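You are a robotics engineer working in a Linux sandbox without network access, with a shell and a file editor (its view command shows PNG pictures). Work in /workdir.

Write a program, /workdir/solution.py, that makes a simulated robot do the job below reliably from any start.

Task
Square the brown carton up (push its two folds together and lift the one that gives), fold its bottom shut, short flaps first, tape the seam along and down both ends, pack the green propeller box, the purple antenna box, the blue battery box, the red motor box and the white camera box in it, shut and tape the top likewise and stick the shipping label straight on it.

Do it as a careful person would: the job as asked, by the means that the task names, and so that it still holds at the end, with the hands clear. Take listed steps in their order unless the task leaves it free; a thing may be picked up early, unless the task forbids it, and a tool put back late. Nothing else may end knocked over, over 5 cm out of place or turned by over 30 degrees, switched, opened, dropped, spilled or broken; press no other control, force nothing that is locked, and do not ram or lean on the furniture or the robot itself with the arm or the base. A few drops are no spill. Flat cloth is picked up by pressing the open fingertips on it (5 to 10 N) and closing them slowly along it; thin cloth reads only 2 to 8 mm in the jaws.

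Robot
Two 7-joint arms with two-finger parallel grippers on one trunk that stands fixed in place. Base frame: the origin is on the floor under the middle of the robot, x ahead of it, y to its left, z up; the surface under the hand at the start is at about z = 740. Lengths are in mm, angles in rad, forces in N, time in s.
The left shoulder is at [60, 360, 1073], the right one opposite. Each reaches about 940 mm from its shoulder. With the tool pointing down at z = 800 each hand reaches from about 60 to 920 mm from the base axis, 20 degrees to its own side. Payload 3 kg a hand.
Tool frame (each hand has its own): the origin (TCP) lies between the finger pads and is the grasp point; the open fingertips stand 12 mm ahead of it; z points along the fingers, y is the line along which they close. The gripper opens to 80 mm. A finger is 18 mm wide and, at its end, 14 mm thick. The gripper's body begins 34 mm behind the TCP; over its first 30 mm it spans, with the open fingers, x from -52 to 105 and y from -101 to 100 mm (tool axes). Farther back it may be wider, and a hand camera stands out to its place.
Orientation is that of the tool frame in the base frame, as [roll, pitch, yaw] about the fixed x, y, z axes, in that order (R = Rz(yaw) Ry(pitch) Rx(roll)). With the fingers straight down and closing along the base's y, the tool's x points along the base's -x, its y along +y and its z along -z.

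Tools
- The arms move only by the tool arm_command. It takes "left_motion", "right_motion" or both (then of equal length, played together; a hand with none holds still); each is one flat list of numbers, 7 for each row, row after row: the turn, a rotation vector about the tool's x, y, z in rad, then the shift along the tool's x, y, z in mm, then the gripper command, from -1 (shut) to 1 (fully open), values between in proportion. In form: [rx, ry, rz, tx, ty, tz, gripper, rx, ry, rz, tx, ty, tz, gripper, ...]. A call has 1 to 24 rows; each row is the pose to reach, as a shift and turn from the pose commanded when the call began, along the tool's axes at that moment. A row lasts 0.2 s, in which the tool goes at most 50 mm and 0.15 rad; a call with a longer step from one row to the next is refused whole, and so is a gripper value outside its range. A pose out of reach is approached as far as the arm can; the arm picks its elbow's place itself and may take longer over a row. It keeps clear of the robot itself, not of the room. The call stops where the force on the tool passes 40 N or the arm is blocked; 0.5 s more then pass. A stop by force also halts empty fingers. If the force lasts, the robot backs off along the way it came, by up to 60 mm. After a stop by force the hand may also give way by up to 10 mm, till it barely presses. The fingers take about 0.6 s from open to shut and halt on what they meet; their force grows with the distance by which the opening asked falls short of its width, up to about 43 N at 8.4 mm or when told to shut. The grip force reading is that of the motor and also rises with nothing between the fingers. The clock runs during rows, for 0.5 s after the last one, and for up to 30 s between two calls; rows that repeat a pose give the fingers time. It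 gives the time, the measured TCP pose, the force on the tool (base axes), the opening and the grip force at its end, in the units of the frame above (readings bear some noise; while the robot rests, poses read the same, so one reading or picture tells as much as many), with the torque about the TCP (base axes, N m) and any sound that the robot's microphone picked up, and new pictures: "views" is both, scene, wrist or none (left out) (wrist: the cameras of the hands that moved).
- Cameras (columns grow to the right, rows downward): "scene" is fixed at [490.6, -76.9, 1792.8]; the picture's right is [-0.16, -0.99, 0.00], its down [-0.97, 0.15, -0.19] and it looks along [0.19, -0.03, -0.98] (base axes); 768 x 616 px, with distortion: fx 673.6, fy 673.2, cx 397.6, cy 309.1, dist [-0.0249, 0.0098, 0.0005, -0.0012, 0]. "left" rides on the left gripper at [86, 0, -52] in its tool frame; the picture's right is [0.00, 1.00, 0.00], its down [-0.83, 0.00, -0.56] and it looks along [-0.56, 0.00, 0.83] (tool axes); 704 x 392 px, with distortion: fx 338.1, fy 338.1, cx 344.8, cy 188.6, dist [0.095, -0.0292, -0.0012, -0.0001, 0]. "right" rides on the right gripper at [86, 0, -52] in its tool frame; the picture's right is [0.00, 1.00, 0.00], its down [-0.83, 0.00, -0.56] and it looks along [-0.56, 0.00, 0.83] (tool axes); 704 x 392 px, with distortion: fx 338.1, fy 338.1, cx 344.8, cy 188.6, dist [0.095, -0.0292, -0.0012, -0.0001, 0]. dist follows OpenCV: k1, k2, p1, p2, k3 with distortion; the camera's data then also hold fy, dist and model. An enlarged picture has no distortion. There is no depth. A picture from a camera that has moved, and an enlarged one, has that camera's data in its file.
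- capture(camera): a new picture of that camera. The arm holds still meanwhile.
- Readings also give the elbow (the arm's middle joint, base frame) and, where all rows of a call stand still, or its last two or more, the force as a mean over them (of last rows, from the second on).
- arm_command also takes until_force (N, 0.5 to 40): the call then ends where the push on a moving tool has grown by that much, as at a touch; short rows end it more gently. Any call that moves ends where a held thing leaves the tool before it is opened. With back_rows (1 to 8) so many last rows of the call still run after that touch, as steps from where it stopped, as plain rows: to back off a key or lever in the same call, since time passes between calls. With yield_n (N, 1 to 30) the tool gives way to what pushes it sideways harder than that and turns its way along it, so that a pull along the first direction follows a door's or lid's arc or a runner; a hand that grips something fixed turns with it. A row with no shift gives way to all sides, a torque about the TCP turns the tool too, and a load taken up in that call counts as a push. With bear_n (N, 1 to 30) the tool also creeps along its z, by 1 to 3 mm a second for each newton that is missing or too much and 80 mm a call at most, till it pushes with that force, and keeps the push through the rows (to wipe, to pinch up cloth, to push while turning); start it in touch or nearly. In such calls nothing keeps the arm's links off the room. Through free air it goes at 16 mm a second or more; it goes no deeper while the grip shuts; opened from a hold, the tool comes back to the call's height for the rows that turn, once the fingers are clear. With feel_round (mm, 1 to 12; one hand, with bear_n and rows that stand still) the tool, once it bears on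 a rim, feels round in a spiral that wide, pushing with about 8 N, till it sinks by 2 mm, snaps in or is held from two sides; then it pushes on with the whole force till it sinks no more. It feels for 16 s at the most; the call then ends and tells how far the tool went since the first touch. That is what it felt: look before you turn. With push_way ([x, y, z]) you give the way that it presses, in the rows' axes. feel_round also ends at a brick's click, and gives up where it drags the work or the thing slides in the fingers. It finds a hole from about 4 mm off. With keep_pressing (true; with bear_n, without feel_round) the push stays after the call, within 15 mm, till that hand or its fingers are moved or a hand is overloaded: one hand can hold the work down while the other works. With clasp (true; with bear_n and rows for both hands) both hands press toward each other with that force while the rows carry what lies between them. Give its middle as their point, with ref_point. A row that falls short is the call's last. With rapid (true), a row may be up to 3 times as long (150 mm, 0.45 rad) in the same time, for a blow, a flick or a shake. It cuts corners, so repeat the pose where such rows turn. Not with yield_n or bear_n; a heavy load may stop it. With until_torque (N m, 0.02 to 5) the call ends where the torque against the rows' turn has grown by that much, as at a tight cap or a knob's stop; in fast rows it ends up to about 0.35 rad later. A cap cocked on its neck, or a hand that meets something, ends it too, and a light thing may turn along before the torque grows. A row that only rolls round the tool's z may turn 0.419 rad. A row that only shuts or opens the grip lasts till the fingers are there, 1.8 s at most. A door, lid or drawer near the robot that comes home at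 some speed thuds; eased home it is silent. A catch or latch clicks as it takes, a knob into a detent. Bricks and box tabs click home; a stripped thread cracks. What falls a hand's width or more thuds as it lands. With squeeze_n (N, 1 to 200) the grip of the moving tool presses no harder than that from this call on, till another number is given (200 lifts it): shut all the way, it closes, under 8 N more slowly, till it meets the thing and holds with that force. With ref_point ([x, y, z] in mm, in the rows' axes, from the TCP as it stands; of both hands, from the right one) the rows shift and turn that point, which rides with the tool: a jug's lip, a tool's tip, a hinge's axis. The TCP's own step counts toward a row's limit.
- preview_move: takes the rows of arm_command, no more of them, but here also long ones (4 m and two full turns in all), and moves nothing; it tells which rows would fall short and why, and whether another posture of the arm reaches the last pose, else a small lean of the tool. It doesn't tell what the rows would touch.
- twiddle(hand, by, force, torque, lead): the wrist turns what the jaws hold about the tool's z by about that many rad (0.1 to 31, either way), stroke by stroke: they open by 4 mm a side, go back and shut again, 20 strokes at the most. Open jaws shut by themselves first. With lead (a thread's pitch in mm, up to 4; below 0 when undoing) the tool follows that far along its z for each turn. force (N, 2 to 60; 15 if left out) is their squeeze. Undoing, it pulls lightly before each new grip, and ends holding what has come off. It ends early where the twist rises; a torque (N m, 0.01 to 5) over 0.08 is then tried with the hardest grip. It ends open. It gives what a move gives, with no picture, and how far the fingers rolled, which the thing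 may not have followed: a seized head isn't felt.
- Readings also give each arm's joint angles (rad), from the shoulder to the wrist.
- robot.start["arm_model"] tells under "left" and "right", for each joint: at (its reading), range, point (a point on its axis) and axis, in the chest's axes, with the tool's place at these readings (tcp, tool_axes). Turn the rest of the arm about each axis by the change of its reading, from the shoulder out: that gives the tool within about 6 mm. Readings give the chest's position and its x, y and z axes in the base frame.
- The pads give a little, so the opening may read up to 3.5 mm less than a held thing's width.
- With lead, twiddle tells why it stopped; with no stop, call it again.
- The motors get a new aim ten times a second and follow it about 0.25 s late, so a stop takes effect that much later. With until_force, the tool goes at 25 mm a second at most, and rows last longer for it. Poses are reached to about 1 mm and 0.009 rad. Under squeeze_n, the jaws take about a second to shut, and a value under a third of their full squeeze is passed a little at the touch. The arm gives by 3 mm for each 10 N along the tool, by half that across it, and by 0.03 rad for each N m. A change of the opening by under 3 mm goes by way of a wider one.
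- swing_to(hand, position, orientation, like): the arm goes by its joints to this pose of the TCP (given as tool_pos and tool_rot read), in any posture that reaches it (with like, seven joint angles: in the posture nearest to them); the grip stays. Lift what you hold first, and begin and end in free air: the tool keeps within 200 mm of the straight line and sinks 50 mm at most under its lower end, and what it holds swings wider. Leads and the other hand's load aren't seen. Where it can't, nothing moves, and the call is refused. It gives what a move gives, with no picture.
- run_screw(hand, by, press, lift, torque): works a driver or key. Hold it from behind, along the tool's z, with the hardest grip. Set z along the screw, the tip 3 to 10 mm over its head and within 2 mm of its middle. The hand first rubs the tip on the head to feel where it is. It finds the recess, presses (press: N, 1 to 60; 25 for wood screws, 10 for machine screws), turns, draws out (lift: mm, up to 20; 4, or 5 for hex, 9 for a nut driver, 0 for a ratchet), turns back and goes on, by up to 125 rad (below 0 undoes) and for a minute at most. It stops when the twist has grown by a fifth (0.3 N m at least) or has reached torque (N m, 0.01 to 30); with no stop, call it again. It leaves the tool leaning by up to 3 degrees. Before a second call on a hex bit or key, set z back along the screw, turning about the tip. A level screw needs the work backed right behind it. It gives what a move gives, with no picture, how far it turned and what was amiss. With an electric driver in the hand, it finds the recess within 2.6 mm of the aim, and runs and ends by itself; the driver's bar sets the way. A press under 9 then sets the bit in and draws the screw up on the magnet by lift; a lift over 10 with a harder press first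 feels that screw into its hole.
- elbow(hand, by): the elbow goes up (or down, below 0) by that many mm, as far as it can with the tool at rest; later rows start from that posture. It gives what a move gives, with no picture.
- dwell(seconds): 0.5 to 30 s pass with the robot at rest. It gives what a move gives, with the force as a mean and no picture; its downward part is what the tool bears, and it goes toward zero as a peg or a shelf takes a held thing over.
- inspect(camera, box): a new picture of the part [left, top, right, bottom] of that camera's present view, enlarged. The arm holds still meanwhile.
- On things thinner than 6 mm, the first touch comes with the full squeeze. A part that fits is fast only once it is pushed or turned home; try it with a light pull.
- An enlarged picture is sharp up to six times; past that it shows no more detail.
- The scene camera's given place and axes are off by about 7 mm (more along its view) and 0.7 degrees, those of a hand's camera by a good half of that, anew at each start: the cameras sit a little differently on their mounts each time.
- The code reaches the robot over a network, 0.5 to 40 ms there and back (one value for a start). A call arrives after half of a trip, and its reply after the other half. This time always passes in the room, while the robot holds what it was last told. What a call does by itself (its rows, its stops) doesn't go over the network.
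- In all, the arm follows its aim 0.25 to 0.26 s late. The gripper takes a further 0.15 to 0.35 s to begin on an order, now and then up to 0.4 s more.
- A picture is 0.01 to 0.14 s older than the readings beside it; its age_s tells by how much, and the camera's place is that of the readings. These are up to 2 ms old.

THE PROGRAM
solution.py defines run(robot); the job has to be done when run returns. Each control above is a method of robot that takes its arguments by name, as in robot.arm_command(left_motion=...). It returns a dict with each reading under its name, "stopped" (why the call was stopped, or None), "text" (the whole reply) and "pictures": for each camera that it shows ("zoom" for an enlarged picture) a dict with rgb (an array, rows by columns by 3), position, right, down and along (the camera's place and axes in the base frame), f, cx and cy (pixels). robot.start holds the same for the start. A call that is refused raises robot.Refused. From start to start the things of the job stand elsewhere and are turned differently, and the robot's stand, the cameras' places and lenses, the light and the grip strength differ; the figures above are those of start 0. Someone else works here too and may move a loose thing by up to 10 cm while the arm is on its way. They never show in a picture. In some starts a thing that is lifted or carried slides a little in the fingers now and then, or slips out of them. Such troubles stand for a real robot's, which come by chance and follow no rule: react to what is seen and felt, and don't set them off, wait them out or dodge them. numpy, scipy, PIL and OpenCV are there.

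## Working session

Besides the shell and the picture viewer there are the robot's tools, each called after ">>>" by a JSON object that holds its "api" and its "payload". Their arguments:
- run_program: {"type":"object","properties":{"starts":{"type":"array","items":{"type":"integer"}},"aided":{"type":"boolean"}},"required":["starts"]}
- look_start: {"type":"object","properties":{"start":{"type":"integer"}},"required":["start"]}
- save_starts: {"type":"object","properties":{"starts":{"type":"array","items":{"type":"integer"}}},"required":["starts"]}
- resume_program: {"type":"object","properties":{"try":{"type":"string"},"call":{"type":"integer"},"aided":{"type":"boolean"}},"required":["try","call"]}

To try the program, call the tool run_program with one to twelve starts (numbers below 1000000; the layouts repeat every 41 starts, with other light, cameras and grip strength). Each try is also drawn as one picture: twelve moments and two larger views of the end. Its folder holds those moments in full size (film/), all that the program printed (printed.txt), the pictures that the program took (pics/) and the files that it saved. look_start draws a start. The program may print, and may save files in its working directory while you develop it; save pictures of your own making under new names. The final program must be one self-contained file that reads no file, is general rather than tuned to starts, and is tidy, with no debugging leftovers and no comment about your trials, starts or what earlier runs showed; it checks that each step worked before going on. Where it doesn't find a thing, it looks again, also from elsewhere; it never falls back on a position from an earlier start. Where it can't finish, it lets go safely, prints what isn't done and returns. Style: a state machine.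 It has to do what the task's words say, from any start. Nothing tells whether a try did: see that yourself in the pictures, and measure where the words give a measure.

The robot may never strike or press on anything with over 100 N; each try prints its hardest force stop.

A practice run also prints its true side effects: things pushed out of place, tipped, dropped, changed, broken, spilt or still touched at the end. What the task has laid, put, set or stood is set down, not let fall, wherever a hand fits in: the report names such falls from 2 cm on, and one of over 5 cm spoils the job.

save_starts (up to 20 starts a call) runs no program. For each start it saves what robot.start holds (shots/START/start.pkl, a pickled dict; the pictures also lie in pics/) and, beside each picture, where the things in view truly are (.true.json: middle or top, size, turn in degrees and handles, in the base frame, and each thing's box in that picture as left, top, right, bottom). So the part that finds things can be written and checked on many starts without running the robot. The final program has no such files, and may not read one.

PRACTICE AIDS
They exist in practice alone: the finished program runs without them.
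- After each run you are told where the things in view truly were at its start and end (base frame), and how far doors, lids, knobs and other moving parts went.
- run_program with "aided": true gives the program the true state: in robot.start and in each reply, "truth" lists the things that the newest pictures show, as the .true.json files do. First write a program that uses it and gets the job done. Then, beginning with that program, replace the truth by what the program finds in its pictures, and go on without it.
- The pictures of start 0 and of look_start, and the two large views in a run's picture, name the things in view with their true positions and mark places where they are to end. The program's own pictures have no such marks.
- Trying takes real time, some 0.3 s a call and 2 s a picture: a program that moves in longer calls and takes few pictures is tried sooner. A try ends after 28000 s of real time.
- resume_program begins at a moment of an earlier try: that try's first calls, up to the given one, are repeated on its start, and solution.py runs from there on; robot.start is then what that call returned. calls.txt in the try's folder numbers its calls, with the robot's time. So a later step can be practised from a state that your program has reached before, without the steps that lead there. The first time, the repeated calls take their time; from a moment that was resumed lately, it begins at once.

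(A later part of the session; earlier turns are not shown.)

```bash
cd /workdir; cat src/50_arms.py src/60_planning.py
```

```text
# ---------------------------------------------------------------- arms

REST = {hand: Pose(np.array([500, -50 + 530 * SIDE[hand], HIGH]), downward(-60 * SIDE[hand]), 80) for hand in HANDS}


class Trouble(Exception):
    """A step did not go as it should."""


class OutOfReach(Trouble):
    """An arm could not follow its path."""


class Arms:
    """Moves the hands along poses given in the base frame."""

    def __init__(self, robot):
        self.robot, self.reply = robot, robot.start
        self.aim = {hand: self.pose(hand) for hand in HANDS}
        self.lost_at = []           # where a hand was when a thing that has not been found since left it

    def pose(self, hand):
        axes = Rotation.from_euler('xyz', self.reply[hand + '_tool_rot']).as_matrix()
        return Pose(np.array(self.reply[hand + '_tool_pos'], float), axes, self.opening(hand))

    def opening(self, hand):
        return self.reply[hand + '_opening']

    def force(self, hand):
        return np.array(self.reply.get(hand + '_mean force', self.reply[hand + '_contact_force']))

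    def _resume_from_reading(self, hand):
        self.aim[hand] = self.pose(hand).opened(self.aim[hand].opening)

    def _rows(self, paths, step, turn):
        """Cut the paths into rows. Paths with equally many poses keep in step."""
        legs = {}
        for hand, path in paths.items():
            legs[hand], last = [], self.aim[hand]
            for pose in path:
                pose = pose.opened(last.opening) if pose.opening is None else pose
                angle = np.degrees(Rotation.from_matrix(last.axes.T @ pose.axes).magnitude())
                count = max(np.linalg.norm(pose.point - last.point) / step, angle / turn, 1)
                legs[hand].append((last, pose, math.ceil(count)))
                last = pose
        in_step = len({len(path) for path in paths.values()}) == 1
        rows = {hand: [] for hand in paths}
        for hand in paths:
            for k, (last, pose, count) in enumerate(legs[hand]):
                count = max(other[k][2] for other in legs.values()) if in_step else count
                rows[hand] += [last.toward(pose, share) for share in np.arange(1, count + 1) / count]
        length = max((len(r) for r in rows.values()), default=0)
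        return {hand: r + r[-1:] * (length - len(r)) for hand, r in rows.items()}, length

    def move(self, paths, step=48, turn=8.4, loaded=False, **options):
        """Follow a path of poses with each given hand. Tells whether a force that was asked for ended it.

        In free air the move also makes up for the arm's present error; a loaded move keeps the arm's tension.
        """
        if not loaded:
            for hand in paths:
                self._resume_from_reading(hand)
        rows, length = self._rows(paths, step, turn)
        for first in range(0, length, 24):
            motions = {}
            for hand in paths:
                start, numbers = self.aim[hand], []
                for row in rows[hand][first:first + 24]:
                    numbers += [*Rotation.from_matrix(start.axes.T @ row.axes).as_rotvec(),
                                *(row.point - start.point) @ start.axes, np.clip(row.opening / 40 - 1, -1, 1)]
                    self.aim[hand] = row
                motions[hand + '_motion'] = [float(n) for n in numbers]
            self.reply = self.robot.arm_command(**motions, **options)
            stopped = self.reply['stopped']
            shorts = {hand: np.linalg.norm(self.pose(hand).point - self.aim[hand].point) for hand in paths}
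            gave_way = stopped or 'bear_n' in options
            for hand, short in shorts.items():
                if gave_way or short > (7 if f'{hand} hand out of reach' in self.reply['text'] else 25):
                    self._resume_from_reading(hand)
            if max(shorts.values()) > 25 and not gave_way:
                raise OutOfReach(f'the {max(shorts, key=shorts.get)} hand fell {max(shorts.values()):.0f} mm short')
            if stopped and 'as was asked' in stopped:
                return True
            if stopped and 'left the tool' in stopped:
                self.lost_at = [self.pose(hand).point for hand in HANDS if f'{hand} hand' in stopped]
            if stopped:
                raise Trouble(stopped)
        return False

    def go(self, hand, *path, **options):
        return self.move({hand: path}, **options)

    def both(self, path_of, place, **options):
        """Move both hands along the paths that a function gives for each, in a place's frame."""
        return self.move({hand: [pose.within(place) for pose in path_of(hand)] for hand in HANDS}, **options)

    def touch(self, hand, pose, force, **options):
        return self.go(hand, pose, until_force=force, step=3, loaded=True, **options)

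    def bear(self, hand, path, way, force, **options):
        """Follow a path while pressing along a way with a force."""
        push_way = [float(n) for n in way @ self.pose(hand).axes]
        self.go(hand, *path, bear_n=force, push_way=push_way, **options)

    def grip(self, hand, opening, **options):
        """Work the fingers where the hand is. Gives the opening that they reach."""
        self.go(hand, *[self.aim[hand].opened(opening)] * 3, loaded=True, **options)
        return self.opening(hand)

    def rise(self, hands, height):
        """Lift hands to a height. If an arm cannot follow, they are set more upright on the way."""
        def paths(tilt):
            poses = {hand: self.pose(hand).opened(None) for hand in hands}
            return {hand: [drawn_in(hand, pose.righted(tilt).raised(height))] for hand, pose in poses.items()
                    if pose.point[2] < height - 15}

        try:
            self.move(paths(0))
        except OutOfReach:
            self.move(paths(35))

    def joints(self, hand):
        return np.array(self.reply[hand + '_joint angles'])

    def _turning_path(self, hand, pose):
        """A straight path to a pose, along which the wrist's joints turn evenly."""
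        start, first, last = self.pose(hand), self.joints(hand), easy_posture(hand, pose)[0]
        forearms = [Rotation.from_matrix(p.axes) * wrist_turn(hand, q).inv() for p, q in ((start, first), (pose, last))]
        sway = (forearms[0].inv() * forearms[1]).as_rotvec()
        path = []
        for share in np.arange(1, 6) / 5:
            turn = forearms[0] * Rotation.from_rotvec(sway * share) * wrist_turn(hand, first + (last - first) * share)
            path.append(Pose(start.point + (pose.point - start.point) * share, turn.as_matrix(), pose.opening))
        return path

    def _awkward(self, hand, wound):
        """Whether the arm is in a posture from which it may not follow: shoulder wound up or wrist turned over."""
        joints, easy = self.joints(hand), easy_posture(hand, self.pose(hand))[0]
        return abs(joints[2]) > wound or joints[5] < -.2 and abs(joints[4] - easy[4]) > 1.2

    def travel(self, poses, height=HIGH):
        """Bring hands to poses by way of a safe height. An arm that fares badly starts anew from the easy posture."""
        stuck = []
        for last_try in (False, True):
            self.rise(poses, height)
            for hand in poses:
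                if hand in stuck or self._awkward(hand, 1.7):
                    self.swing(hand)
            try:
                self.move({hand: self._turning_path(hand, drawn_in(hand, pose.raised(height))) + [pose]
                           for hand, pose in poses.items()})
            except OutOfReach:
                if last_try:
                    raise
            stuck = [hand for hand, pose in poses.items()
                     if self._awkward(hand, 2.3) or np.linalg.norm(self.pose(hand).point - pose.point) > 25]
            if not stuck:
                break
        for hand in poses:
            self._raise_elbow(hand)

    def _raise_elbow(self, hand):
        """An elbow that has sunk inward would be in the other arm's way."""
        inward = SIDE[hand] * unit(np.cross(self.pose(hand).back(207).point - SHOULDERS[hand], Z))
        if self.joints(hand)[1] > .3 and (self.reply[hand + '_elbow'] - SHOULDERS[hand]) @ inward > 60:
            self.reply = self.robot.elbow(hand=hand, by=150)

    def swing(self, hand):
        """Go by the joints into the easy posture, well out on the hand's own side, if there is a way."""
        for shift in ((0, 0, 50), (120, -100 * SIDE[hand], 120)):
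            aside = REST[hand].shifted(shift)
            try:
                self.reply = self.robot.swing_to(
                    hand=hand, position=[float(n) for n in aside.point],
                    orientation=[float(n) for n in Rotation.from_matrix(aside.axes).as_euler('xyz')],
                    like=[float(n) for n in easy_posture(hand, aside)[0]])
            except self.robot.Refused:
                continue
            self._resume_from_reading(hand)
            if self.reply['stopped']:
                raise Trouble(self.reply['stopped'])
            return

# ---------------------------------------------------------------- planning

WORK_POSES, TAPING_POSES = work_poses()
SPREAD = (0, 0, -75, -75)       # the top flaps during packing
# Per box: the pitch at which it is taken by its end (None: upright, in the middle), and the hand's x and y in the
# carton. The two long boxes go on the floor and the others on top of them, where the fingers can set them down.
PACKING = {'green': (24, 34, -26), 'purple': (28, 28, 26), 'blue': (None, 12, 26),
           'red': (None, 25, -24), 'white': (None, -25, -25)}
# A thing goes to a place while a hand goes from one pose to another; the way is 'dragged', 'slid', 'low' or 'high'.
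Move = namedtuple('Move', 'name hand way start end place')
ARM_ROOM = 40                   # what the robot itself keeps free between its arms
SLACKS = (0, 5, 10)             # by which the margins round things shrink where no move is found


class Carton(namedtuple('Carton', 'attitude place flaps skew', defaults=[(0, 0, 0, 0), 0.0])):
    """The carton: 'flat', 'lying', 'inverted' or 'upright', with the angles of its upper flaps."""

    def can_be_clasped(self):
        return min(self.flaps[2:]) > -15

    def blocks(self):
        shape = flat_shape() if self.attitude == 'flat' else carton_shape(self.attitude, self.flaps, self.skew)
        return placed(shape.hull, self.place)


class Table:
    """What stands where, and the places and grasps that follow from it."""

    def __init__(self):
        self.edge = None
        self.shapes = {'feeder': feeder_shape(), 'board': board_shape(), 'shirts': shirts_shape()}
        self.lies = {'gun': READY, **BOXES}         # for a box, its length, width and height as it lies
        self.places = {}
        self.spot = None            # where the carton is worked on
        self.gun_home = None        # where the gun was found
        self.gun_stand = None       # where it waits while there is taping to do

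    def shape(self, name):
        if name in BOXES:
            return box_shape(name, self.lies[name])
        return gun_shape(self.lies[name]) if name == 'gun' else self.shapes[name]

    def hull(self, name):
        return placed(self.shape(name).hull, self.places[name])

    def blocks(self, without=()):
        return [block for name in self.places if name not in without for block in self.hull(name)]

    def fixtures(self, without=()):
        return self.blocks((*BOXES, *without))

    def obstacles(self, name, carton, slack=0):
        """What a hand has to keep clear of while it moves a thing. The slack takes from the margins."""
        return [Block(block.centre, block.half - slack, block.axes) for block in self.blocks([name]) + carton]

    def loose_boxes(self):
        return [name for name in BOXES if name in self.places]

    def work_balls(self):
        """The room that the hands, the gun and the carton need, in the frame of the spot."""
        hands = balls_along(WORK_POSES['left'] + WORK_POSES['right'])
        turning = np.column_stack([circle(0, 0, TABLE + 5, 138, 30), np.zeros(30)])
        floor = np.array([(x, y, TABLE + 5, 20) for x in range(-100, 101, 40) for y in range(-70, 71, 35)])
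        gun = np.vstack([balls_along(p.opened(22) for p in TAPING_POSES)] + [gun_balls(p) for p in TAPING_POSES])
        return np.vstack([hands, turning, floor]), gun

    @staticmethod
    def room_between_arms(carton, gun):
        """Between the right arm at the gun and the left one that holds the flaps of the carton down."""
        grasp = gun_grasp().within(gun)
        return between_balls(balls_along([grasp, grasp.back(35)], 'right'),
                             arm_balls('left', straddle_pose('upright').within(carton)))

    def choose_spot(self):
        """The place for the carton with the most room and reach to spare."""
        hands, gun = self.work_balls()
        pinch = label_pinch_pose().within(self.places['feeder'])
        pinch = balls_along([pinch, pinch.back(50)])
        shut = [Block.spanning((-109, 109), (-79, 79), (TABLE, top_of('upright')))]
        filling = [Pose(np.array([x, -26, TABLE + 72]), downward(180 * (x < 0))) for x in (-35, 35)]
        filling += short_flap_path('left', 'upright')[:2]
        clasp = flip_pose('left', HALF_SHORT, MIDDLE['upright'] + FLIP_OFFSET, 0)
        shoulder = np.array([(*(SHOULDERS['right'] + out * unit([2, 1, 0])), 58) for out in (0, 25, 50, 75)])
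        fixtures, but_gun = self.fixtures(), self.fixtures(['gun'])

        def spare(spot):
            reach = [reach_left('right', p.within(spot)) for p in TAPING_POSES + WORK_POSES['right'][-3:]]
            reach += [reach_left('left', p.within(spot)) for p in filling]
            rooms = [min(reach) - 5, 515 - max(reach), spot.x - 130 - self.edge]
            if min(rooms) > -10:
                rooms += [clearance(balls_within(hands, spot), fixtures), clearance(balls_within(gun, spot), but_gun),
                          clearance(pinch, placed(shut, spot)), 55 - 100 * easy_posture('left', clasp.within(spot))[1],
                          self.room_between_arms(spot, self.gun_home) + 10,
                          between_balls(balls_within(gun, spot), shoulder) + 12]
            return -np.log(np.exp(-np.array(rooms) / 8).sum()) * 8 - 100 * (len(rooms) == 3) - spot.yaw / 5

        spots = itertools.product(range(490, 611, 12), range(-290, -30, 15), (20, 23, 26, 30))
        self.spot = max((Place(*spot) for spot in spots), key=spare)
        return spare(self.spot)

    def choose_gun_stand(self):
        """The gun's home, or a place near it if that leaves too little room between the arms."""
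        home, hands = self.gun_home, balls_within(self.work_balls()[0], self.spot)
        obstacles = self.fixtures(['gun'])

        def worth(place):
            return min(self.room_between_arms(self.spot, place) - ARM_ROOM, clearance(self.rim('gun', place), obstacles) - 10,
                       clearance(hands, placed(self.shape('gun').hull, place)), 18) - place.gap(home) / 15

        places = [Place(home.x + x, home.y - y, yaw) for x in range(0, 151, 25) for y in (0, 20, 40) for yaw in (0, 12, 24)]
        self.gun_stand = home if self.room_between_arms(self.spot, home) > ARM_ROOM + 5 else max(places, key=worth)

    def gun_lies_at(self, place):
        return self.lies['gun'] == READY and self.places['gun'].near(place, 25, 12)

    def squaring_balls(self):
        """The room needed to square the carton and to clasp it, in the flat carton's frame."""
        poses = [pose for hand in HANDS for pose in squaring_path(hand)[::4] + [fold_pose(hand, 2, 0, -12)]]
        poses += [clasp_pose(hand, half, TABLE + 120, -45).shifted(62 * Y) for hand in HANDS for half in (105, 140)]
        return np.vstack([balls_along(poses), block_balls(flat_shape().hull)])

    def choose_squaring_place(self):
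        balls, fixtures = self.squaring_balls(), self.fixtures()
        over = clasp_pose('right', 140, LOW_WAY, -45)

        def worth(place):
            room = min(clearance(balls_within(balls, place), fixtures), place.x - self.edge - 85, 25,
                       (525 - reach_left('right', over.within(place))) / 2)
            return room - (place.gap(Place(max(self.spot.x - 60, 480), self.spot.y - 50, 0)) + 4 * abs(place.yaw)) / 15

        places = itertools.product(range(440, 581, 20), range(-350, -49, 15), (-16, -8, 0, 8, 16))
        return max((Place(*place) for place in places), key=worth)

    @staticmethod
    def sweep(route):
        rim = block_balls(flat_shape().hull, 20)
        rim = rim[rim[:, 2] > TABLE + 10]
        return np.vstack([balls_within(rim, a.toward(b, share)) for a, b in zip(route, route[1:])
                          for share in np.linspace(0, 1, 2 + int(a.gap(b) / 15 + abs(a.yaw - b.yaw) / 4))])

    def choose_route(self, start, goal):
        """A way to slide the flat carton that touches no fixture and few boxes."""
        start = start._replace(yaw=goal.yaw + wrap(start.yaw - goal.yaw))
        fixtures = self.fixtures()

        def cost(route):
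            balls = self.sweep(route)
            struck = sum(clearance(balls, self.hull(name)) < 8 for name in self.loose_boxes())
            length = sum(a.gap(b) for a, b in zip(route, route[1:]))
            return 20 * max(0, 8 - clearance(balls, fixtures)) + 10 * struck + length / 25

        routes = [[start, goal]]
        for x, y in itertools.product((-50, 0, 50), (-50, 0, 50, 100)):
            middle = Place(max(goal.x + x, self.edge + 75), goal.y + y, 0)
            routes.append([start, middle._replace(yaw=start.yaw), middle._replace(yaw=goal.yaw), goal])
        return min(routes, key=cost)

    @staticmethod
    def roomiest(hand, options, obstacles):
        """The best of some ways to take hold of a thing, or None if none is free."""
        best, most = None, -np.inf
        for pose, awkward in sorted(options, key=lambda option: option[1]):
            if 15 - awkward > most:
                balls = balls_along([pose, pose.back(30), pose.back(70), pose.shifted(40 * Z), pose.shifted(90 * Z)])
                balls = np.vstack([balls, forearm_balls(hand, pose)])
                room = min(clearance(balls, obstacles), lowest(balls) - TABLE, 15)
                if room > 4 and room - awkward > most:
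                    best, most = pose, room - awkward
        return best

    def is_free(self, hand, pose, obstacles):
        """Whether a hand can come to a pose with room round it and without folding its arm tightly."""
        return (within_reach(hand, pose) and reach_left(hand, pose) < 370
                and self.roomiest(hand, [(pose, 0)], obstacles) is not None)

    def packing_grasp(self, name, place, carton):
        """The grasp with which a box can go straight into the carton, once those before it are packed."""
        pitch = PACKING[name][0]
        before = list(BOXES)[:list(BOXES).index(name) + 1]
        obstacles = self.blocks(before) + placed(carton_shape('upright', SPREAD).blocks, carton)
        options = grasps('left', place, self.lies[name], [pitch or 0], (0, -8, 8), at_end=pitch is not None)
        return self.roomiest('left', options, obstacles)

    def lifting_grasp(self, hand, name, place, obstacles):
        options = grasps(hand, place, self.lies[name], (0, 15, -15, 30, -30, 45, -45), (0, -8, 8, -15, 15, -20, 20))
        return self.roomiest(hand, options, obstacles)

    def rim(self, name, place):
        return block_balls(placed(self.shape(name).hull, place), 12)

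    def lifts(self, hand, name, obstacles, good):
        """Moves that lift a box to a good, free place."""
        here = self.places[name]
        grasp = self.lifting_grasp(hand, name, here, obstacles)
        if grasp is None:
            return
        places = [Place(x, y, here.yaw + azimuth - azimuth_of(grasp.axes)) for azimuth in (45, 0, -45, -90, -135, -180)
                  for x in np.arange(max(self.edge + 70, 330), self.edge + 420, 25)
                  for y in np.arange(self.spot.y + 125, self.places['shirts'].y + 130, 25)]
        for place in sorted(places, key=lambda p: p.gap(here) + abs(wrap(p.yaw - here.yaw)) / 2):
            pose = grasp.carried(here, place)
            if (within_reach(hand, pose) and clearance(self.rim(name, place), obstacles) > 45
                    and clearance(balls_along([pose, pose.back(50)]), obstacles) > 10 and good(place)):
                yield Move(name, hand, 'high', grasp, pose, place)

    def drags(self, hand, name, obstacles, good):
        """Moves that draw a thing along the table to a good place. The fingers press behind its middle, lest it tip."""
        here = self.places[name]
        least = min(clearance(self.rim(name, here), obstacles) - 1, 8)
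        options = sorted(presses(hand, here, self.shape(name).tops), key=lambda option: option[1])
        poses = [pose for pose, _ in options if self.roomiest(hand, [(pose, 0)], obstacles)]
        for length, way in itertools.product((35, 60, 100, 150, 200) if poses else (), circle(0, 0, 0, 1, 16)):
            track = [Place(*(here() + way * d)[:2], here.yaw) for d in np.linspace(length, 0, length // 12)]
            if (track[0].x > self.edge + 60 and clearance(self.rim(name, track[0]), obstacles) > 12
                    and clearance(np.vstack([self.rim(name, p) for p in track]), obstacles) > least and good(track[0])):
                for pose in (pose.shifted(-behind * way) for behind in (10, 3) for pose in poses):
                    path = [pose.carried(here, place) for place in track]
                    if (within_reach(hand, path[0]) and self.roomiest(hand, [(pose, 0)], obstacles)
                            and clearance(balls_along(path[::2], hand), obstacles) > 4):
                        yield Move(name, hand, 'dragged', pose, path[0], track[0])

    def rearrangement(self, names, good, carton):
        """A move that brings one of some boxes to a good place.

        Failing that, it brings one to where the left hand can lift it, takes a neighbour away, or draws one nearer.
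        """
        def liftable(name, place):
            return self.lifting_grasp('left', name, place, self.obstacles(name, carton))

        def gap(place):
            return min(place.gap(self.places[name]) for name in names)

        def aside(name, place):
            return gap(place) > 190 and good(name, place)

        def nearer(name, place):
            handy = Place(self.edge + 150, self.spot.y + 330, 0)
            return place.gap(handy) < self.places[name].gap(handy) - 30

        stuck = [name for name in names if not liftable(name, self.places[name])]
        neighbours = [name for name in self.loose_boxes() if 0 < gap(self.places[name]) < 170]
        neighbours.sort(key=lambda name: gap(self.places[name]))
        goals = (good, names), (liftable, stuck), (aside, neighbours), (nearer, stuck)
        for slack, (goal, chosen) in itertools.product(SLACKS, goals):
            for means, hand, name in itertools.product((self.lifts, self.drags), HANDS, chosen):
                for move in means(hand, name, self.obstacles(name, carton, slack), functools.partial(goal, name)):
                    return move
        raise Trouble('found no way to move the box that is ' + ' or '.join(names))

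    def choose_gun_way(self, grasp, carton):
        """The low way for the gun that keeps farthest from the carton, the fixtures and the left arm."""
        obstacles = self.fixtures(['gun']) + carton.blocks()
        left = arm_balls('left', straddle_pose(carton.attitude).within(carton.place))

        def cost(end):
            rooms = [min(clearance(np.vstack([gun_balls(pose), hand_balls(pose.opened(22))]), obstacles),
                         between_balls(arm_balls('right', pose), left), reach_left('right', pose))
                     for pose in gun_way(grasp, carton.place, *end)]
            return np.square(np.minimum(rooms, 40) - 40).sum() + np.hypot(end[0] - 110, end[1] + 250)

        ends = itertools.product(range(20, 141, 30), range(-280, -159, 30))
        return gun_way(grasp, carton.place, *min(ends, key=cost))

    def slides(self, hand, name, obstacles, good):
        """Moves that slide the gun to a good place, turning it toward its stand."""
        here = self.places[name]
        least = min(clearance(self.rim(name, here), obstacles) - 1, 8)
        poses = [pose.within(here) for pose in itertools.chain(*gun_holds(self.lies[name]))]
        poses = [pose for pose in poses if self.is_free(hand, pose, obstacles + self.hull(name)[1:] * (pose.opening < 60))]
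        turn = wrap(self.gun_stand.yaw - here.yaw)
        places = [Place(here.x + x, here.y + y, here.yaw + by) for x in range(-200, 151, 50) for y in range(-200, 51, 50)
                  for by in {np.clip(turn, -most, most) for most in (0, 45, 90)}] if poses else []
        for place in sorted(filter(self.on_table, places), key=self.way_to_stand):
            track = [here.toward(place, share) for share in np.linspace(1, 0, 12)]
            if (place != here and clearance(self.rim(name, place), obstacles) > 25
                    and clearance(np.vstack([self.rim(name, p) for p in track]), obstacles) > least and good(place)):
                for pose in poses:
                    path = [pose.carried(here, p) for p in track]
                    if (all(self.is_free(hand, p, ()) for p in path[::4])
                            and clearance(balls_along(path, hand), obstacles) > 6):
                        yield Move(name, hand, 'slid', pose, path[0], place)

    def on_table(self, gun):
        """Whether the gun's middle is no nearer to an edge than is known to be safe."""
        return gun.x > self.edge + 150 and gun.y > self.gun_stand.y - 25

    def way_to_stand(self, gun):
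        return gun.gap(self.gun_stand) + 2 * abs(wrap(gun.yaw - self.gun_stand.yaw))

    def gun_lifts(self, goal, holds, obstacles):
        """Moves that lift the gun to a goal. If it does not lie on its plate, they tip it over near there."""
        here, lie = self.places['gun'], self.lies['gun']
        shifts = itertools.product(range(-150, 101, 50), (0, 40, 80), (0, -20, 20, 160, 180)) if lie.roll else [(0, 0, 0)]
        for x, y, turn in sorted(shifts, key=np.linalg.norm):
            place = Place(goal.x + x, goal.y + y, here.yaw + wrap(goal.yaw + turn - here.yaw))
            landed = block_balls(placed(gun_shape(READY).hull, place))
            for hold in holds if not lie.roll or self.on_table(place) and clearance(landed, obstacles) > 25 else ():
                release = gun_release(lie, hold).within(place)
                if not lie.roll or self.is_free('right', release, obstacles):
                    sweep = np.vstack([self.rim('gun', here.toward(place, share)) for share in np.linspace(.1, .9, 9)])
                    low = lie == READY and abs(place.yaw - here.yaw) < 70 and clearance(sweep, obstacles) > 20
                    yield Move('gun', 'right', 'low' if low else 'high', hold.within(here), release, place)

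    def gun_move(self, goal, carton):
        """The next move that brings the gun toward a goal: a lift, else a move to where it can be lifted, or nearer.

        Where there is no other way, the gun may push loose boxes aside.
        """
        def holds(place, obstacles):
            return [hold for hold in gun_holds(self.lies['gun'])[0] if self.is_free('right', hold.within(place), obstacles)]

        def liftable(place):
            return self.on_table(place) and holds(place, self.obstacles('gun', carton, -15))

        def nearer(place):
            return self.on_table(place) and self.way_to_stand(place) < self.way_to_stand(here) - 40

        here = self.places['gun']
        for obstacles in [self.obstacles('gun', carton, slack) for slack in SLACKS] + [self.fixtures(['gun']) + carton]:
            moves = [means(hand, 'gun', obstacles, good) for hand in HANDS[::-1] for good in (liftable, nearer)
                     for means in (self.slides, self.drags)]
            free = holds(here, obstacles)
            for move in self.gun_lifts(goal, free, obstacles) if free else itertools.chain(*moves):
                return move
        return None

    def choose_refuge(self, carton):
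        """A free place to which the carton can be carried, as far as may be from the gun."""
        obstacles = self.blocks(['gun'])

        def free(place):
            track = [carton._replace(place=carton.place.toward(place, share)) for share in (.4, .7, 1)]
            clasps = {hand: shift_pose(hand, HALF_SHORT + 60, top_of(carton.attitude)).within(place) for hand in HANDS}
            return (place.x - 135 > self.edge and all(reach_left(hand, clasps[hand]) < 460 for hand in HANDS)
                    and clearance(np.vstack([balls_along(clasps.values())] + [block_balls(c.blocks(), 15) for c in track]),
                                  obstacles) > 12)

        places = [carton.place.moved(*shift) for shift in itertools.product(range(-100, 21, 20), range(-100, 121, 20), (0, -15))]
        return next(filter(free, sorted(places, key=lambda place: -round(place.gap(self.places['gun'])))), carton.place)
```

```bash
cd /workdir; sed -n 1,420p src/70_job.py
```

```text
# ---------------------------------------------------------------- the job

SURVEY = [{hand: Pose(np.array([540, y, HIGH + 20]), rot(X, 8 * SIDE[hand]) @ downward(-90 * SIDE[hand]), 80)
           for hand, y in zip(HANDS, ys)} for ys in ((400, -630), (130, -330))]
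FACE = {'inverted': 'bottom', 'upright': 'top'}
STEPS = ['square the carton', 'shut the bottom', 'tape the bottom', *(f'pack the {name} box' for name in BOXES),
         'shut the top', 'tape the top', 'stick the label']
# Where to go on after trouble, if not with the same state, and how often a state may run for one step of the job.
RESUME = {'slide': 'clear', 'square': 'assess', 'stand': 'assess', 'flip': 'assess', 'take_gun': 'fetch_gun',
          'tape': 'fetch_gun', 'put_gun': 'fetch_gun', 'give_way': 'fetch_gun', 'stick': 'rub'}
PATIENCE = {'clear': 20, 'slide': 6, 'turn': 8, 'fold_longs': 10, 'take_gun': 8, 'tape': 8, 'fetch_gun': 14, 'pack': 12}


def sure(fit):
    return fit is not None and fit.edges > .4 and fit.colour > .3 and fit.seen > .35


class Job:
    """The state machine: each state is a method that gives the name of the next one."""

    def __init__(self, robot):
        self.robot, self.arms, self.table = robot, Arms(robot), Table()
        self.eyes = Eyes(robot, self.arms)
        self.carton = None
        self.squaring_place = self.route = None
        self.taped = False          # whether a strip is on that has not been checked yet
        self.loads = {}             # per hand, the pose at which it can set down what it holds
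        self.clasping = False
        self.look_alike = {}        # per box, the area of its colour that the carton shows without it
        self.todo = list(STEPS)
        self.visits = Counter()

    def run(self, state='survey'):
        while state:
            self.visits[state, self.todo[0]] += 1
            if self.tried(state) > PATIENCE.get(state, 4):
                break
            try:
                state = getattr(self, state)()
            except (Trouble, self.robot.Refused) as trouble:
                print(f'{state}: {trouble}')
                self.let_go()
                state = None if self.loads else RESUME.get(state, state)
        self.let_go()
        print('Not done: ' + ', '.join(self.todo) if self.todo else 'The job is done.')

    def tried(self, state):
        """How often a state has run for the present step of the job."""
        return self.visits[state, self.todo[0]]

    def finished(self, step):
        if step in self.todo:
            self.todo.remove(step)

    # ------------------------------------------------------------ looking

    def travel(self, **poses):
        self.arms.travel(poses, HIGH if self.carton.attitude == 'inverted' else LOW_WAY)

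    def pictures_from(self, **poses):
        self.travel(**poses)
        return [self.eyes.look(hand) for hand in poses]

    def watch_pose(self, hand, side_on=None):
        """From the hand's side at the carton, with the wrist turned as it is unless told otherwise."""
        if side_on is None:
            side_on = self.arms.pose(hand).axes[:, 0] @ (SIDE[hand] * Y - Z) < -.5
        axes = sideways(hand, 70) if side_on else downward(-90 * SIDE[hand], -16)
        middle = {'flat': TABLE, 'lying': TABLE + 80, 'inverted': TABLE + 150, 'upright': TABLE + 90}
        return drawn_in(hand, gaze(self.carton.place(z=middle[self.carton.attitude]), axes, 400))

    def fit_carton(self, views, carton, radius):
        """The carton as these views show it near a guess, and the evidence for it."""
        if carton.attitude == 'flat':
            fit = (find_large(flat_shape(), views, carton.place, radius, np.arange(-180, 180, 6)) if radius
                   else find_near(flat_shape(), views, carton.place))
            return carton._replace(place=fit.place), fit.edges - .1
        fit, flaps, skew = find_carton(views, *carton, radius)
        return Carton(carton.attitude, fit.place, flaps, skew), fit.edges

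    def glance(self, views):
        """Correct the carton's place by views taken in the midst of the work, if they show it well. Gives that place."""
        carton, evidence = self.fit_carton(views, self.carton, 0)
        if evidence > .28:
            self.carton = self.carton._replace(place=carton.place)
        return self.carton.place

    def locate_carton(self, views=None, others=()):
        """Find the carton, which may also be in one of some other states. Looks from elsewhere if need be.

        An open carton shows most edges of a shut one too, so the shut one has to match clearly better.
        """
        for attempt in range(3):
            if attempt or not views:
                views = self.pictures_from(**{hand: self.watch_pose(hand, (None, False, True)[attempt]) for hand in HANDS})
            for radius in (0, 130):
                carton, evidence = max((self.fit_carton(views, guess, radius) for guess in (self.carton, *others)),
                                       key=lambda found: found[1] - .1 * (found[0].flaps == SHUT))
                if evidence > .3:
                    self.carton = carton
                    return views
        raise Trouble('the carton is not to be seen')

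    def recognise(self, name, views):
        """Note where these views show a loose thing. Tells whether they do."""
        table, screens = self.table, self.carton.blocks() if self.carton.attitude != 'flat' else ()
        last = table.places.get(name)
        as_before = last and find_near(table.shape(name), views, last, screens)
        fits = {table.lies.get(name): as_before}
        if name == 'gun' and not (sure(as_before) and as_before.colour > .55 and len(views) == 1):
            fits = {lie: find_gun(views, lie, screens) for lie in (GUN_LIES if last else [READY])}
        elif name == 'feeder' and not sure(as_before):
            fits = {None: find_feeder(views)}
        elif name in BOXES and not sure(as_before):
            length, width, height = BOXES[name]
            for size in ((length, width, height), (length, height, width)):
                if not any(map(sure, fits.values())):
                    fits[size] = find_box(views, name, size, screens)
        lies = [lie for lie in fits if sure(fits[lie])]
        if lies:
            table.lies[name] = max(lies, key=lambda lie: merit(fits[lie]))
            table.places[name] = fits[table.lies[name]].place
        return bool(lies)

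    def look_for(self, name, hand):
        """Look for a thing from where the hand is, then from farther off and from other sides. Tells whether it is seen."""
        points = self.arms.lost_at + [self.table.places.get(name, Place(620, 100, 0))()]
        poses = [pose for point in points for pose in overlooks(hand, point)] + [both[hand] for both in SURVEY]
        seen = self.recognise(name, [self.eyes.look(hand)]) or any(
            self.recognise(name, self.pictures_from(**{hand: pose})) for pose in poses)
        if seen:
            self.arms.lost_at = []
        return seen

    def find(self, name, hand):
        if not self.look_for(name, hand):
            raise Trouble(f'the {name} thing is not to be seen')

    def reach_for(self, name, hand, pose, offset):
        """Bring a hand near its pose at a thing and look again. Gives the corrected pose, or None if the thing has moved."""
        before, lie, near = self.table.places[name], self.table.lies.get(name), pose.shifted(offset)
        self.travel(**{hand: near})
        self.find(name, hand)
        now = self.table.places[name]
        if not now.near(before, 10, 8) or self.table.lies.get(name) != lie:
            return None
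        if np.linalg.norm(self.arms.pose(hand).point - near.point) > 25:
            self.travel(**{hand: near})
        return pose.carried(before, now)

    # ------------------------------------------------------------ handling

    def rest(self, hand):
        if np.linalg.norm(self.arms.pose(hand).point - REST[hand].point) > 20:
            self.travel(**{hand: REST[hand]})

    def close_in(self, hand, pose):
        self.arms.go(hand, pose.back(35))
        self.arms.go(hand, pose.back(25))
        if self.arms.go(hand, pose, until_force=8, step=5, loaded=True):
            raise Trouble('something is in the way of the fingers')

    def take_hold(self, hand, width, squeeze):
        before = self.arms.opening(hand)
        shut = self.arms.grip(hand, 0, squeeze_n=squeeze)
        if abs(shut + 1.5 - width) > 5:
            self.arms.grip(hand, before)
            raise Trouble(f'the fingers shut to {shut:.0f} mm instead of {width} mm')

    def pick_up(self, hand, pose, width, squeeze):
        self.close_in(hand, pose)
        self.take_hold(hand, width, squeeze)
        self.loads[hand] = pose

    def release(self, hand):
        self.arms.grip(hand, self.loads.pop(hand).opening)
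        self.arms.go(hand, self.arms.pose(hand).back(40).opened(None))

    def set_down(self, hand, from_afar=True):
        held = self.loads[hand].opened(None)
        if from_afar:
            self.travel(**{hand: held.shifted(35 * Z)})
        self.arms.go(hand, held.shifted(22 * Z))
        self.arms.touch(hand, held.shifted(-8 * Z), 4)
        self.release(hand)

    def press_and_slide(self, hand, path, force, step):
        """Set the fingertips on a thing and take it along."""
        self.arms.go(hand, path[0].shifted(12 * Z))
        if not self.arms.touch(hand, path[0].shifted(-10 * Z), 3):
            raise Trouble('the fingers found nothing to press on')
        sunk = (self.arms.pose(hand).point - path[0].point) * Z
        self.arms.bear(hand, [pose.shifted(sunk) for pose in path[:1] * 4 + path[1:]], -Z, force, step=step, turn=4)
        self.arms.go(hand, self.arms.pose(hand).shifted(30 * Z).opened(None))

    def make(self, move):
        """Lift or drag a thing to another place, and look where it has come to lie."""
        name, hand = move.name, move.hand
        self.rest('right' if hand == 'left' else 'left')
        start = self.reach_for(name, hand, move.start, -(130 if name == 'gun' else 70) * move.start.axes[:, 2])
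        if start is None:
            return
        if move.way == 'dragged':
            self.press_and_slide(hand, [start, move.end], 10 if name == 'gun' else 4, 5)
        else:
            self.pick_up(hand, start, start.opening - 24, 200 if name == 'gun' else 25)
        if move.way == 'slid':
            here = self.table.places[name]
            goal = move.place._replace(yaw=here.yaw + wrap(move.place.yaw - here.yaw))
            self.arms.go(hand, *(start.carried(here, here.toward(goal, share)).opened(None)
                                 for share in np.linspace(0, 1, 12)), step=15, turn=5, loaded=True)
            self.release(hand)
        elif move.way != 'dragged':
            self.arms.go(hand, start.shifted(50 * Z).opened(None), step=20, loaded=True)
            self.loads[hand] = move.end
            if move.way == 'low':
                self.arms.go(hand, move.end.shifted(40 * Z).opened(None), step=30)
            self.set_down(hand, from_afar=move.way == 'high')
        self.table.places[name] = move.place
        self.arms.go(hand, drawn_in(hand, move.end.back(90).opened(80)))
        self.find(name, hand)

    def lead(self, goal):
        """Take the empty carton to a place by the upright long flap at the right hand's side."""
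        arms, (attitude, here, _, skew) = self.arms, self.carton
        pinch = Pose(rot(Z, -skew) @ [0, -HALF_SHORT, top_of(attitude) + 61], DOWN, 50)
        self.travel(left=REST['left'], right=pinch.within(here).back(60))
        self.close_in('right', pinch.within(here))
        self.take_hold('right', CARD, 200)
        held = pinch.opened(0)
        arms.go('right', *(held.shifted(6 * Z).within(here.toward(goal, share)) for share in np.linspace(0, 1, 19)),
                held.within(goal), loaded=True)
        arms.grip('right', 40)

    def shift(self, goal):
        """Bring the standing carton to another place, and look where it has come to stand."""
        attitude, here, flaps, _ = self.carton
        if attitude == 'inverted' and (abs(flaps[2]) < 15 or abs(wrap(here.yaw - goal.yaw)) > 40):
            self.lead(goal)
        else:
            z = top_of(attitude) - 22
            self.carry(shift_pose, HALF_SHORT + CARD / 2, (here, z, 0), (goal, z, 0), z + 10)
        self.carton = self.carton._replace(place=goal)
        self.locate_carton()

    def carry(self, pose_of, half, start, end, lift):
        """Clasp the carton between both hands and set it down anew; start and end are (place, height, twist)."""
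        def both(stages, **options):
            self.arms.move({hand: [pose_of(hand, half + gap, z + up, twist).within(place)
                                   for (place, z, twist), gap, up in stages] for hand in HANDS}, **options)

        def on_the_way(share):
            """The wrists turn best while the hands are square to the trunk."""
            place, twist = start[0].toward(end[0], share), end[2] - start[2]
            askew = max(0, 1 - 2 * np.sin(np.pi * share)) if twist else 1
            return place._replace(yaw=place.yaw * askew), lift, start[2] + twist * share

        self.travel(**{hand: pose_of(hand, half + 60, start[1] + 110, start[2]).within(start[0]) for hand in HANDS})
        both([(start, 45, 40), (start, 30, 0)])
        both([(start, 18, 0)])
        both([(start, -4.5, 0)] * 3, step=6, loaded=True)
        if (self.arms.force('left') - self.arms.force('right')) @ start[0].axes[:, 1] < 4:
            raise Trouble('the hands do not hold the carton')
        self.clasping = True
        both([(on_the_way(share), -4.5, 0) for share in np.linspace(0, 1, 13)] + [(end, -4.5, 8)], step=25, loaded=True)
        both([(end, -4.5, 0)], step=4, loaded=True)
        self.clasping = False
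        both([(end, 20, 0), (end, 50, 30)], step=20, loaded=True)
        both([(end, 75, 70), ((end[0]._replace(yaw=0), *end[1:]), 130, 200)])

    def let_go(self):
        """Set down whatever is held, and take both hands clear. An empty hand makes room first."""
        arms = self.arms

        def unclasp():
            arms.move({hand: [arms.aim[hand].shifted(-130 * Z)] for hand in HANDS}, until_force=5, step=5, loaded=True)

        def withdraw(hand):
            if hand not in self.loads and arms.opening(hand) < 10:
                arms.grip(hand, 14)
            arms.go(hand, drawn_in(hand, arms.pose(hand).back(25).shifted(10 * Z).opened(None)))

        def leave(hand):
            if hand in self.loads:
                from_afar = np.linalg.norm(arms.pose(hand).point - self.loads[hand].point) > 80
                if from_afar:
                    arms.rise([hand], HIGH + 60 if self.carton.attitude == 'inverted' else HIGH)
                self.set_down(hand, from_afar)
            if np.linalg.norm(arms.pose(hand).point - REST[hand].point) > 20:
                arms.travel({hand: REST[hand]})

        self.loads = {hand: pose for hand, pose in self.loads.items() if arms.opening(hand) > 8}
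        hands = sorted(HANDS[::-1], key=lambda hand: hand in self.loads)
        actions = [unclasp] if self.clasping else []
        actions += [functools.partial(action, hand) for action in (withdraw, leave, leave) for hand in hands]
        self.clasping = False
        for action in actions:
            try:
                action()
            except (Trouble, self.robot.Refused) as trouble:
                print(f'while letting go: {trouble}')
                self.loads = {hand: pose for hand, pose in self.loads.items() if arms.opening(hand) > 8}

    # ------------------------------------------------------------ states

    def survey(self):
        """Calibrate the hands' cameras, find everything and choose where to work."""
        eyes, table = self.eyes, self.table
        mounted = {hand: eyes.mount(hand) for hand in HANDS}
        views = {hand: [] for hand in HANDS}
        for poses in SURVEY:
            self.arms.travel(poses)
            for hand in HANDS:
                mounted[hand] = mounted[hand] or eyes.mount(hand)
                views[hand].append(eyes.look(hand))
        for hand in HANDS:
            eyes.learn_wood(hand, views[hand])
        flat = find_large(flat_shape(), [views['left'][1], *views['right']], Place(620, -220, 0), 250,
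                          np.arange(-180, 180, 6)).place
        self.carton = Carton('flat', flat)
        from_sides = self.locate_carton()
        flat = self.carton.place
        from_front = self.pictures_from(**{hand: gaze(flat(z=TABLE) + 135 * SIDE[hand] * Y, downward(), 400)
                                           for hand in HANDS})
        for hand, *pair in zip(HANDS, from_sides, from_front):
            views[hand] += pair
            eyes.trim(hand, views[hand], flat_shape(), flat)
        self.locate_carton(from_sides + from_front)
        overview = views['left'][:2] + views['right'][:2]
        table.edge = find_table_edge(overview)
        table.places['board'] = find_large(table.shape('board'), [*overview[1:], *from_front], Place(880, -250, 0), 200,
                                           np.arange(-35, 36, 4)).place
        table.places['shirts'] = find_large(table.shape('shirts'), views['left'][:1], Place(700, 350, 0), 200, [0]).place
        for name in ('gun', 'feeder', *BOXES):
            if not self.recognise(name, overview):
                self.rest('left' if name == 'gun' else 'right')
                self.find(name, 'right' if name == 'gun' else 'left')
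        table.gun_home = table.places['gun']
        table.choose_spot()
        table.choose_gun_stand()
        self.squaring_place = table.choose_squaring_place()
        return 'clear'

    def clear(self):
        """Move the boxes out of the room that the work on the carton needs, to places from which they can be packed."""
        table = self.table
        self.route = table.choose_route(self.carton.place, self.squaring_place)
        needed = np.vstack([balls_within(np.vstack(table.work_balls()), table.spot), table.sweep(self.route),
                            balls_within(table.squaring_balls(), self.squaring_place)])

        def room(name, place):
            return clearance(needed, placed(table.shape(name).hull, place))

        def good(name, place, margin=25):
            return room(name, place) > margin and table.packing_grasp(name, place, table.spot)

        names = [name for name in BOXES if not good(name, table.places[name], 8)]
        if names:
            self.make(table.rearrangement(names, good, self.carton.blocks()))
            return 'clear'
        return 'slide'

    def slide(self):
        """Slide the flat carton to the place where it is squared."""
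        before = self.carton.place
        self.locate_carton()
        here = self.carton.place
        if here.gap(before) > 25:
            return 'clear'
        if here.near(self.squaring_place, 15, 7):
            return 'square'
        route = [here._replace(yaw=self.route[0].yaw + wrap(here.yaw - self.route[0].yaw)), *self.route[1:]]
        quarter = 90 * round((45 - (route[0].yaw + route[-1].yaw) / 2) / 90)
        press = fingertip([0, -25, TABLE + 12], downward(quarter), 80)
        path = [press.within(a.toward(b, share)) for a, b in zip(route, route[1:]) for share in np.linspace(0, 1, 5)]
        self.travel(left=REST['left'], right=path[0].shifted(50 * Z))
        self.press_and_slide('right', path, 12, 12)
        self.carton = self.carton._replace(place=route[-1])
        self.locate_carton()
        self.route = [self.carton.place, self.squaring_place]
        return 'slide'

    def square(self):
        """Push the folds together, lift the one that gives, and bend the carton past square."""
        arms, before = self.arms, self.carton.place
        self.locate_carton(self.pictures_from(**{hand: fold_pose(hand, 2, 0, -10).within(before).shifted(170 * Z).opened(80)
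                                                 for hand in HANDS}))
        place = self.carton.place
        if place.gap(before) > 25:
            return 'clear'
        for gap, up, step in ((14, 20, 48), (10, 5, 10), (7, 2, 3), (5, .5, 2)):
            arms.both(lambda hand: [fold_pose(hand, 2, 0, -gap).shifted(up * Z)], place, step=step)
        arms.both(squaring_path, place, step=12, turn=4.5, loaded=True)
        for hand, shifts in (('right', ((0, -30, 0), (0, -50, 20), (0, -100, 50))), ('left', ((0, 25, 0), (0, 60, 100)))):
            arms.go(hand, *(arms.aim[hand].shifted(place.axes @ shift) for shift in shifts), step=6, loaded=True)
        self.carton = Carton('lying', place.moved(0, 46), skew=-16)
        return 'assess'

    def assess(self):
        """See how the carton lies, and go on from there."""
        spot, place = self.table.spot, self.carton.place
        if 'square the carton' in self.todo:
            flat = place if self.carton.attitude == 'flat' else place.moved(0, -46)
            guesses = [Carton('flat', flat)] + [Carton('lying', flat.moved(0, 46), skew=skew) for skew in (-8, -25, -34)]
        elif 'tape the bottom' in self.todo:
            guesses = [Carton('lying', self.squaring_place.moved(0, 46), skew=-8), Carton('inverted', spot.moved(turn=90))]
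        else:
            guesses = [Carton('inverted', place, SHUT), Carton('upright', spot)]
        self.locate_carton(others=guesses)
        attitude = self.carton.attitude
        if attitude != 'flat':
            self.finished('square the carton')
        if attitude == 'inverted':
            return 'fold_shorts' if 'tape the bottom' in self.todo else 'flip'
        return {'flat': 'clear', 'lying': 'stand', 'upright': 'spread'}[attitude]

    def stand(self):
        """Stand the carton on the spot, bottom up and crosswise."""
        lying, spot = self.carton, self.table.spot
```

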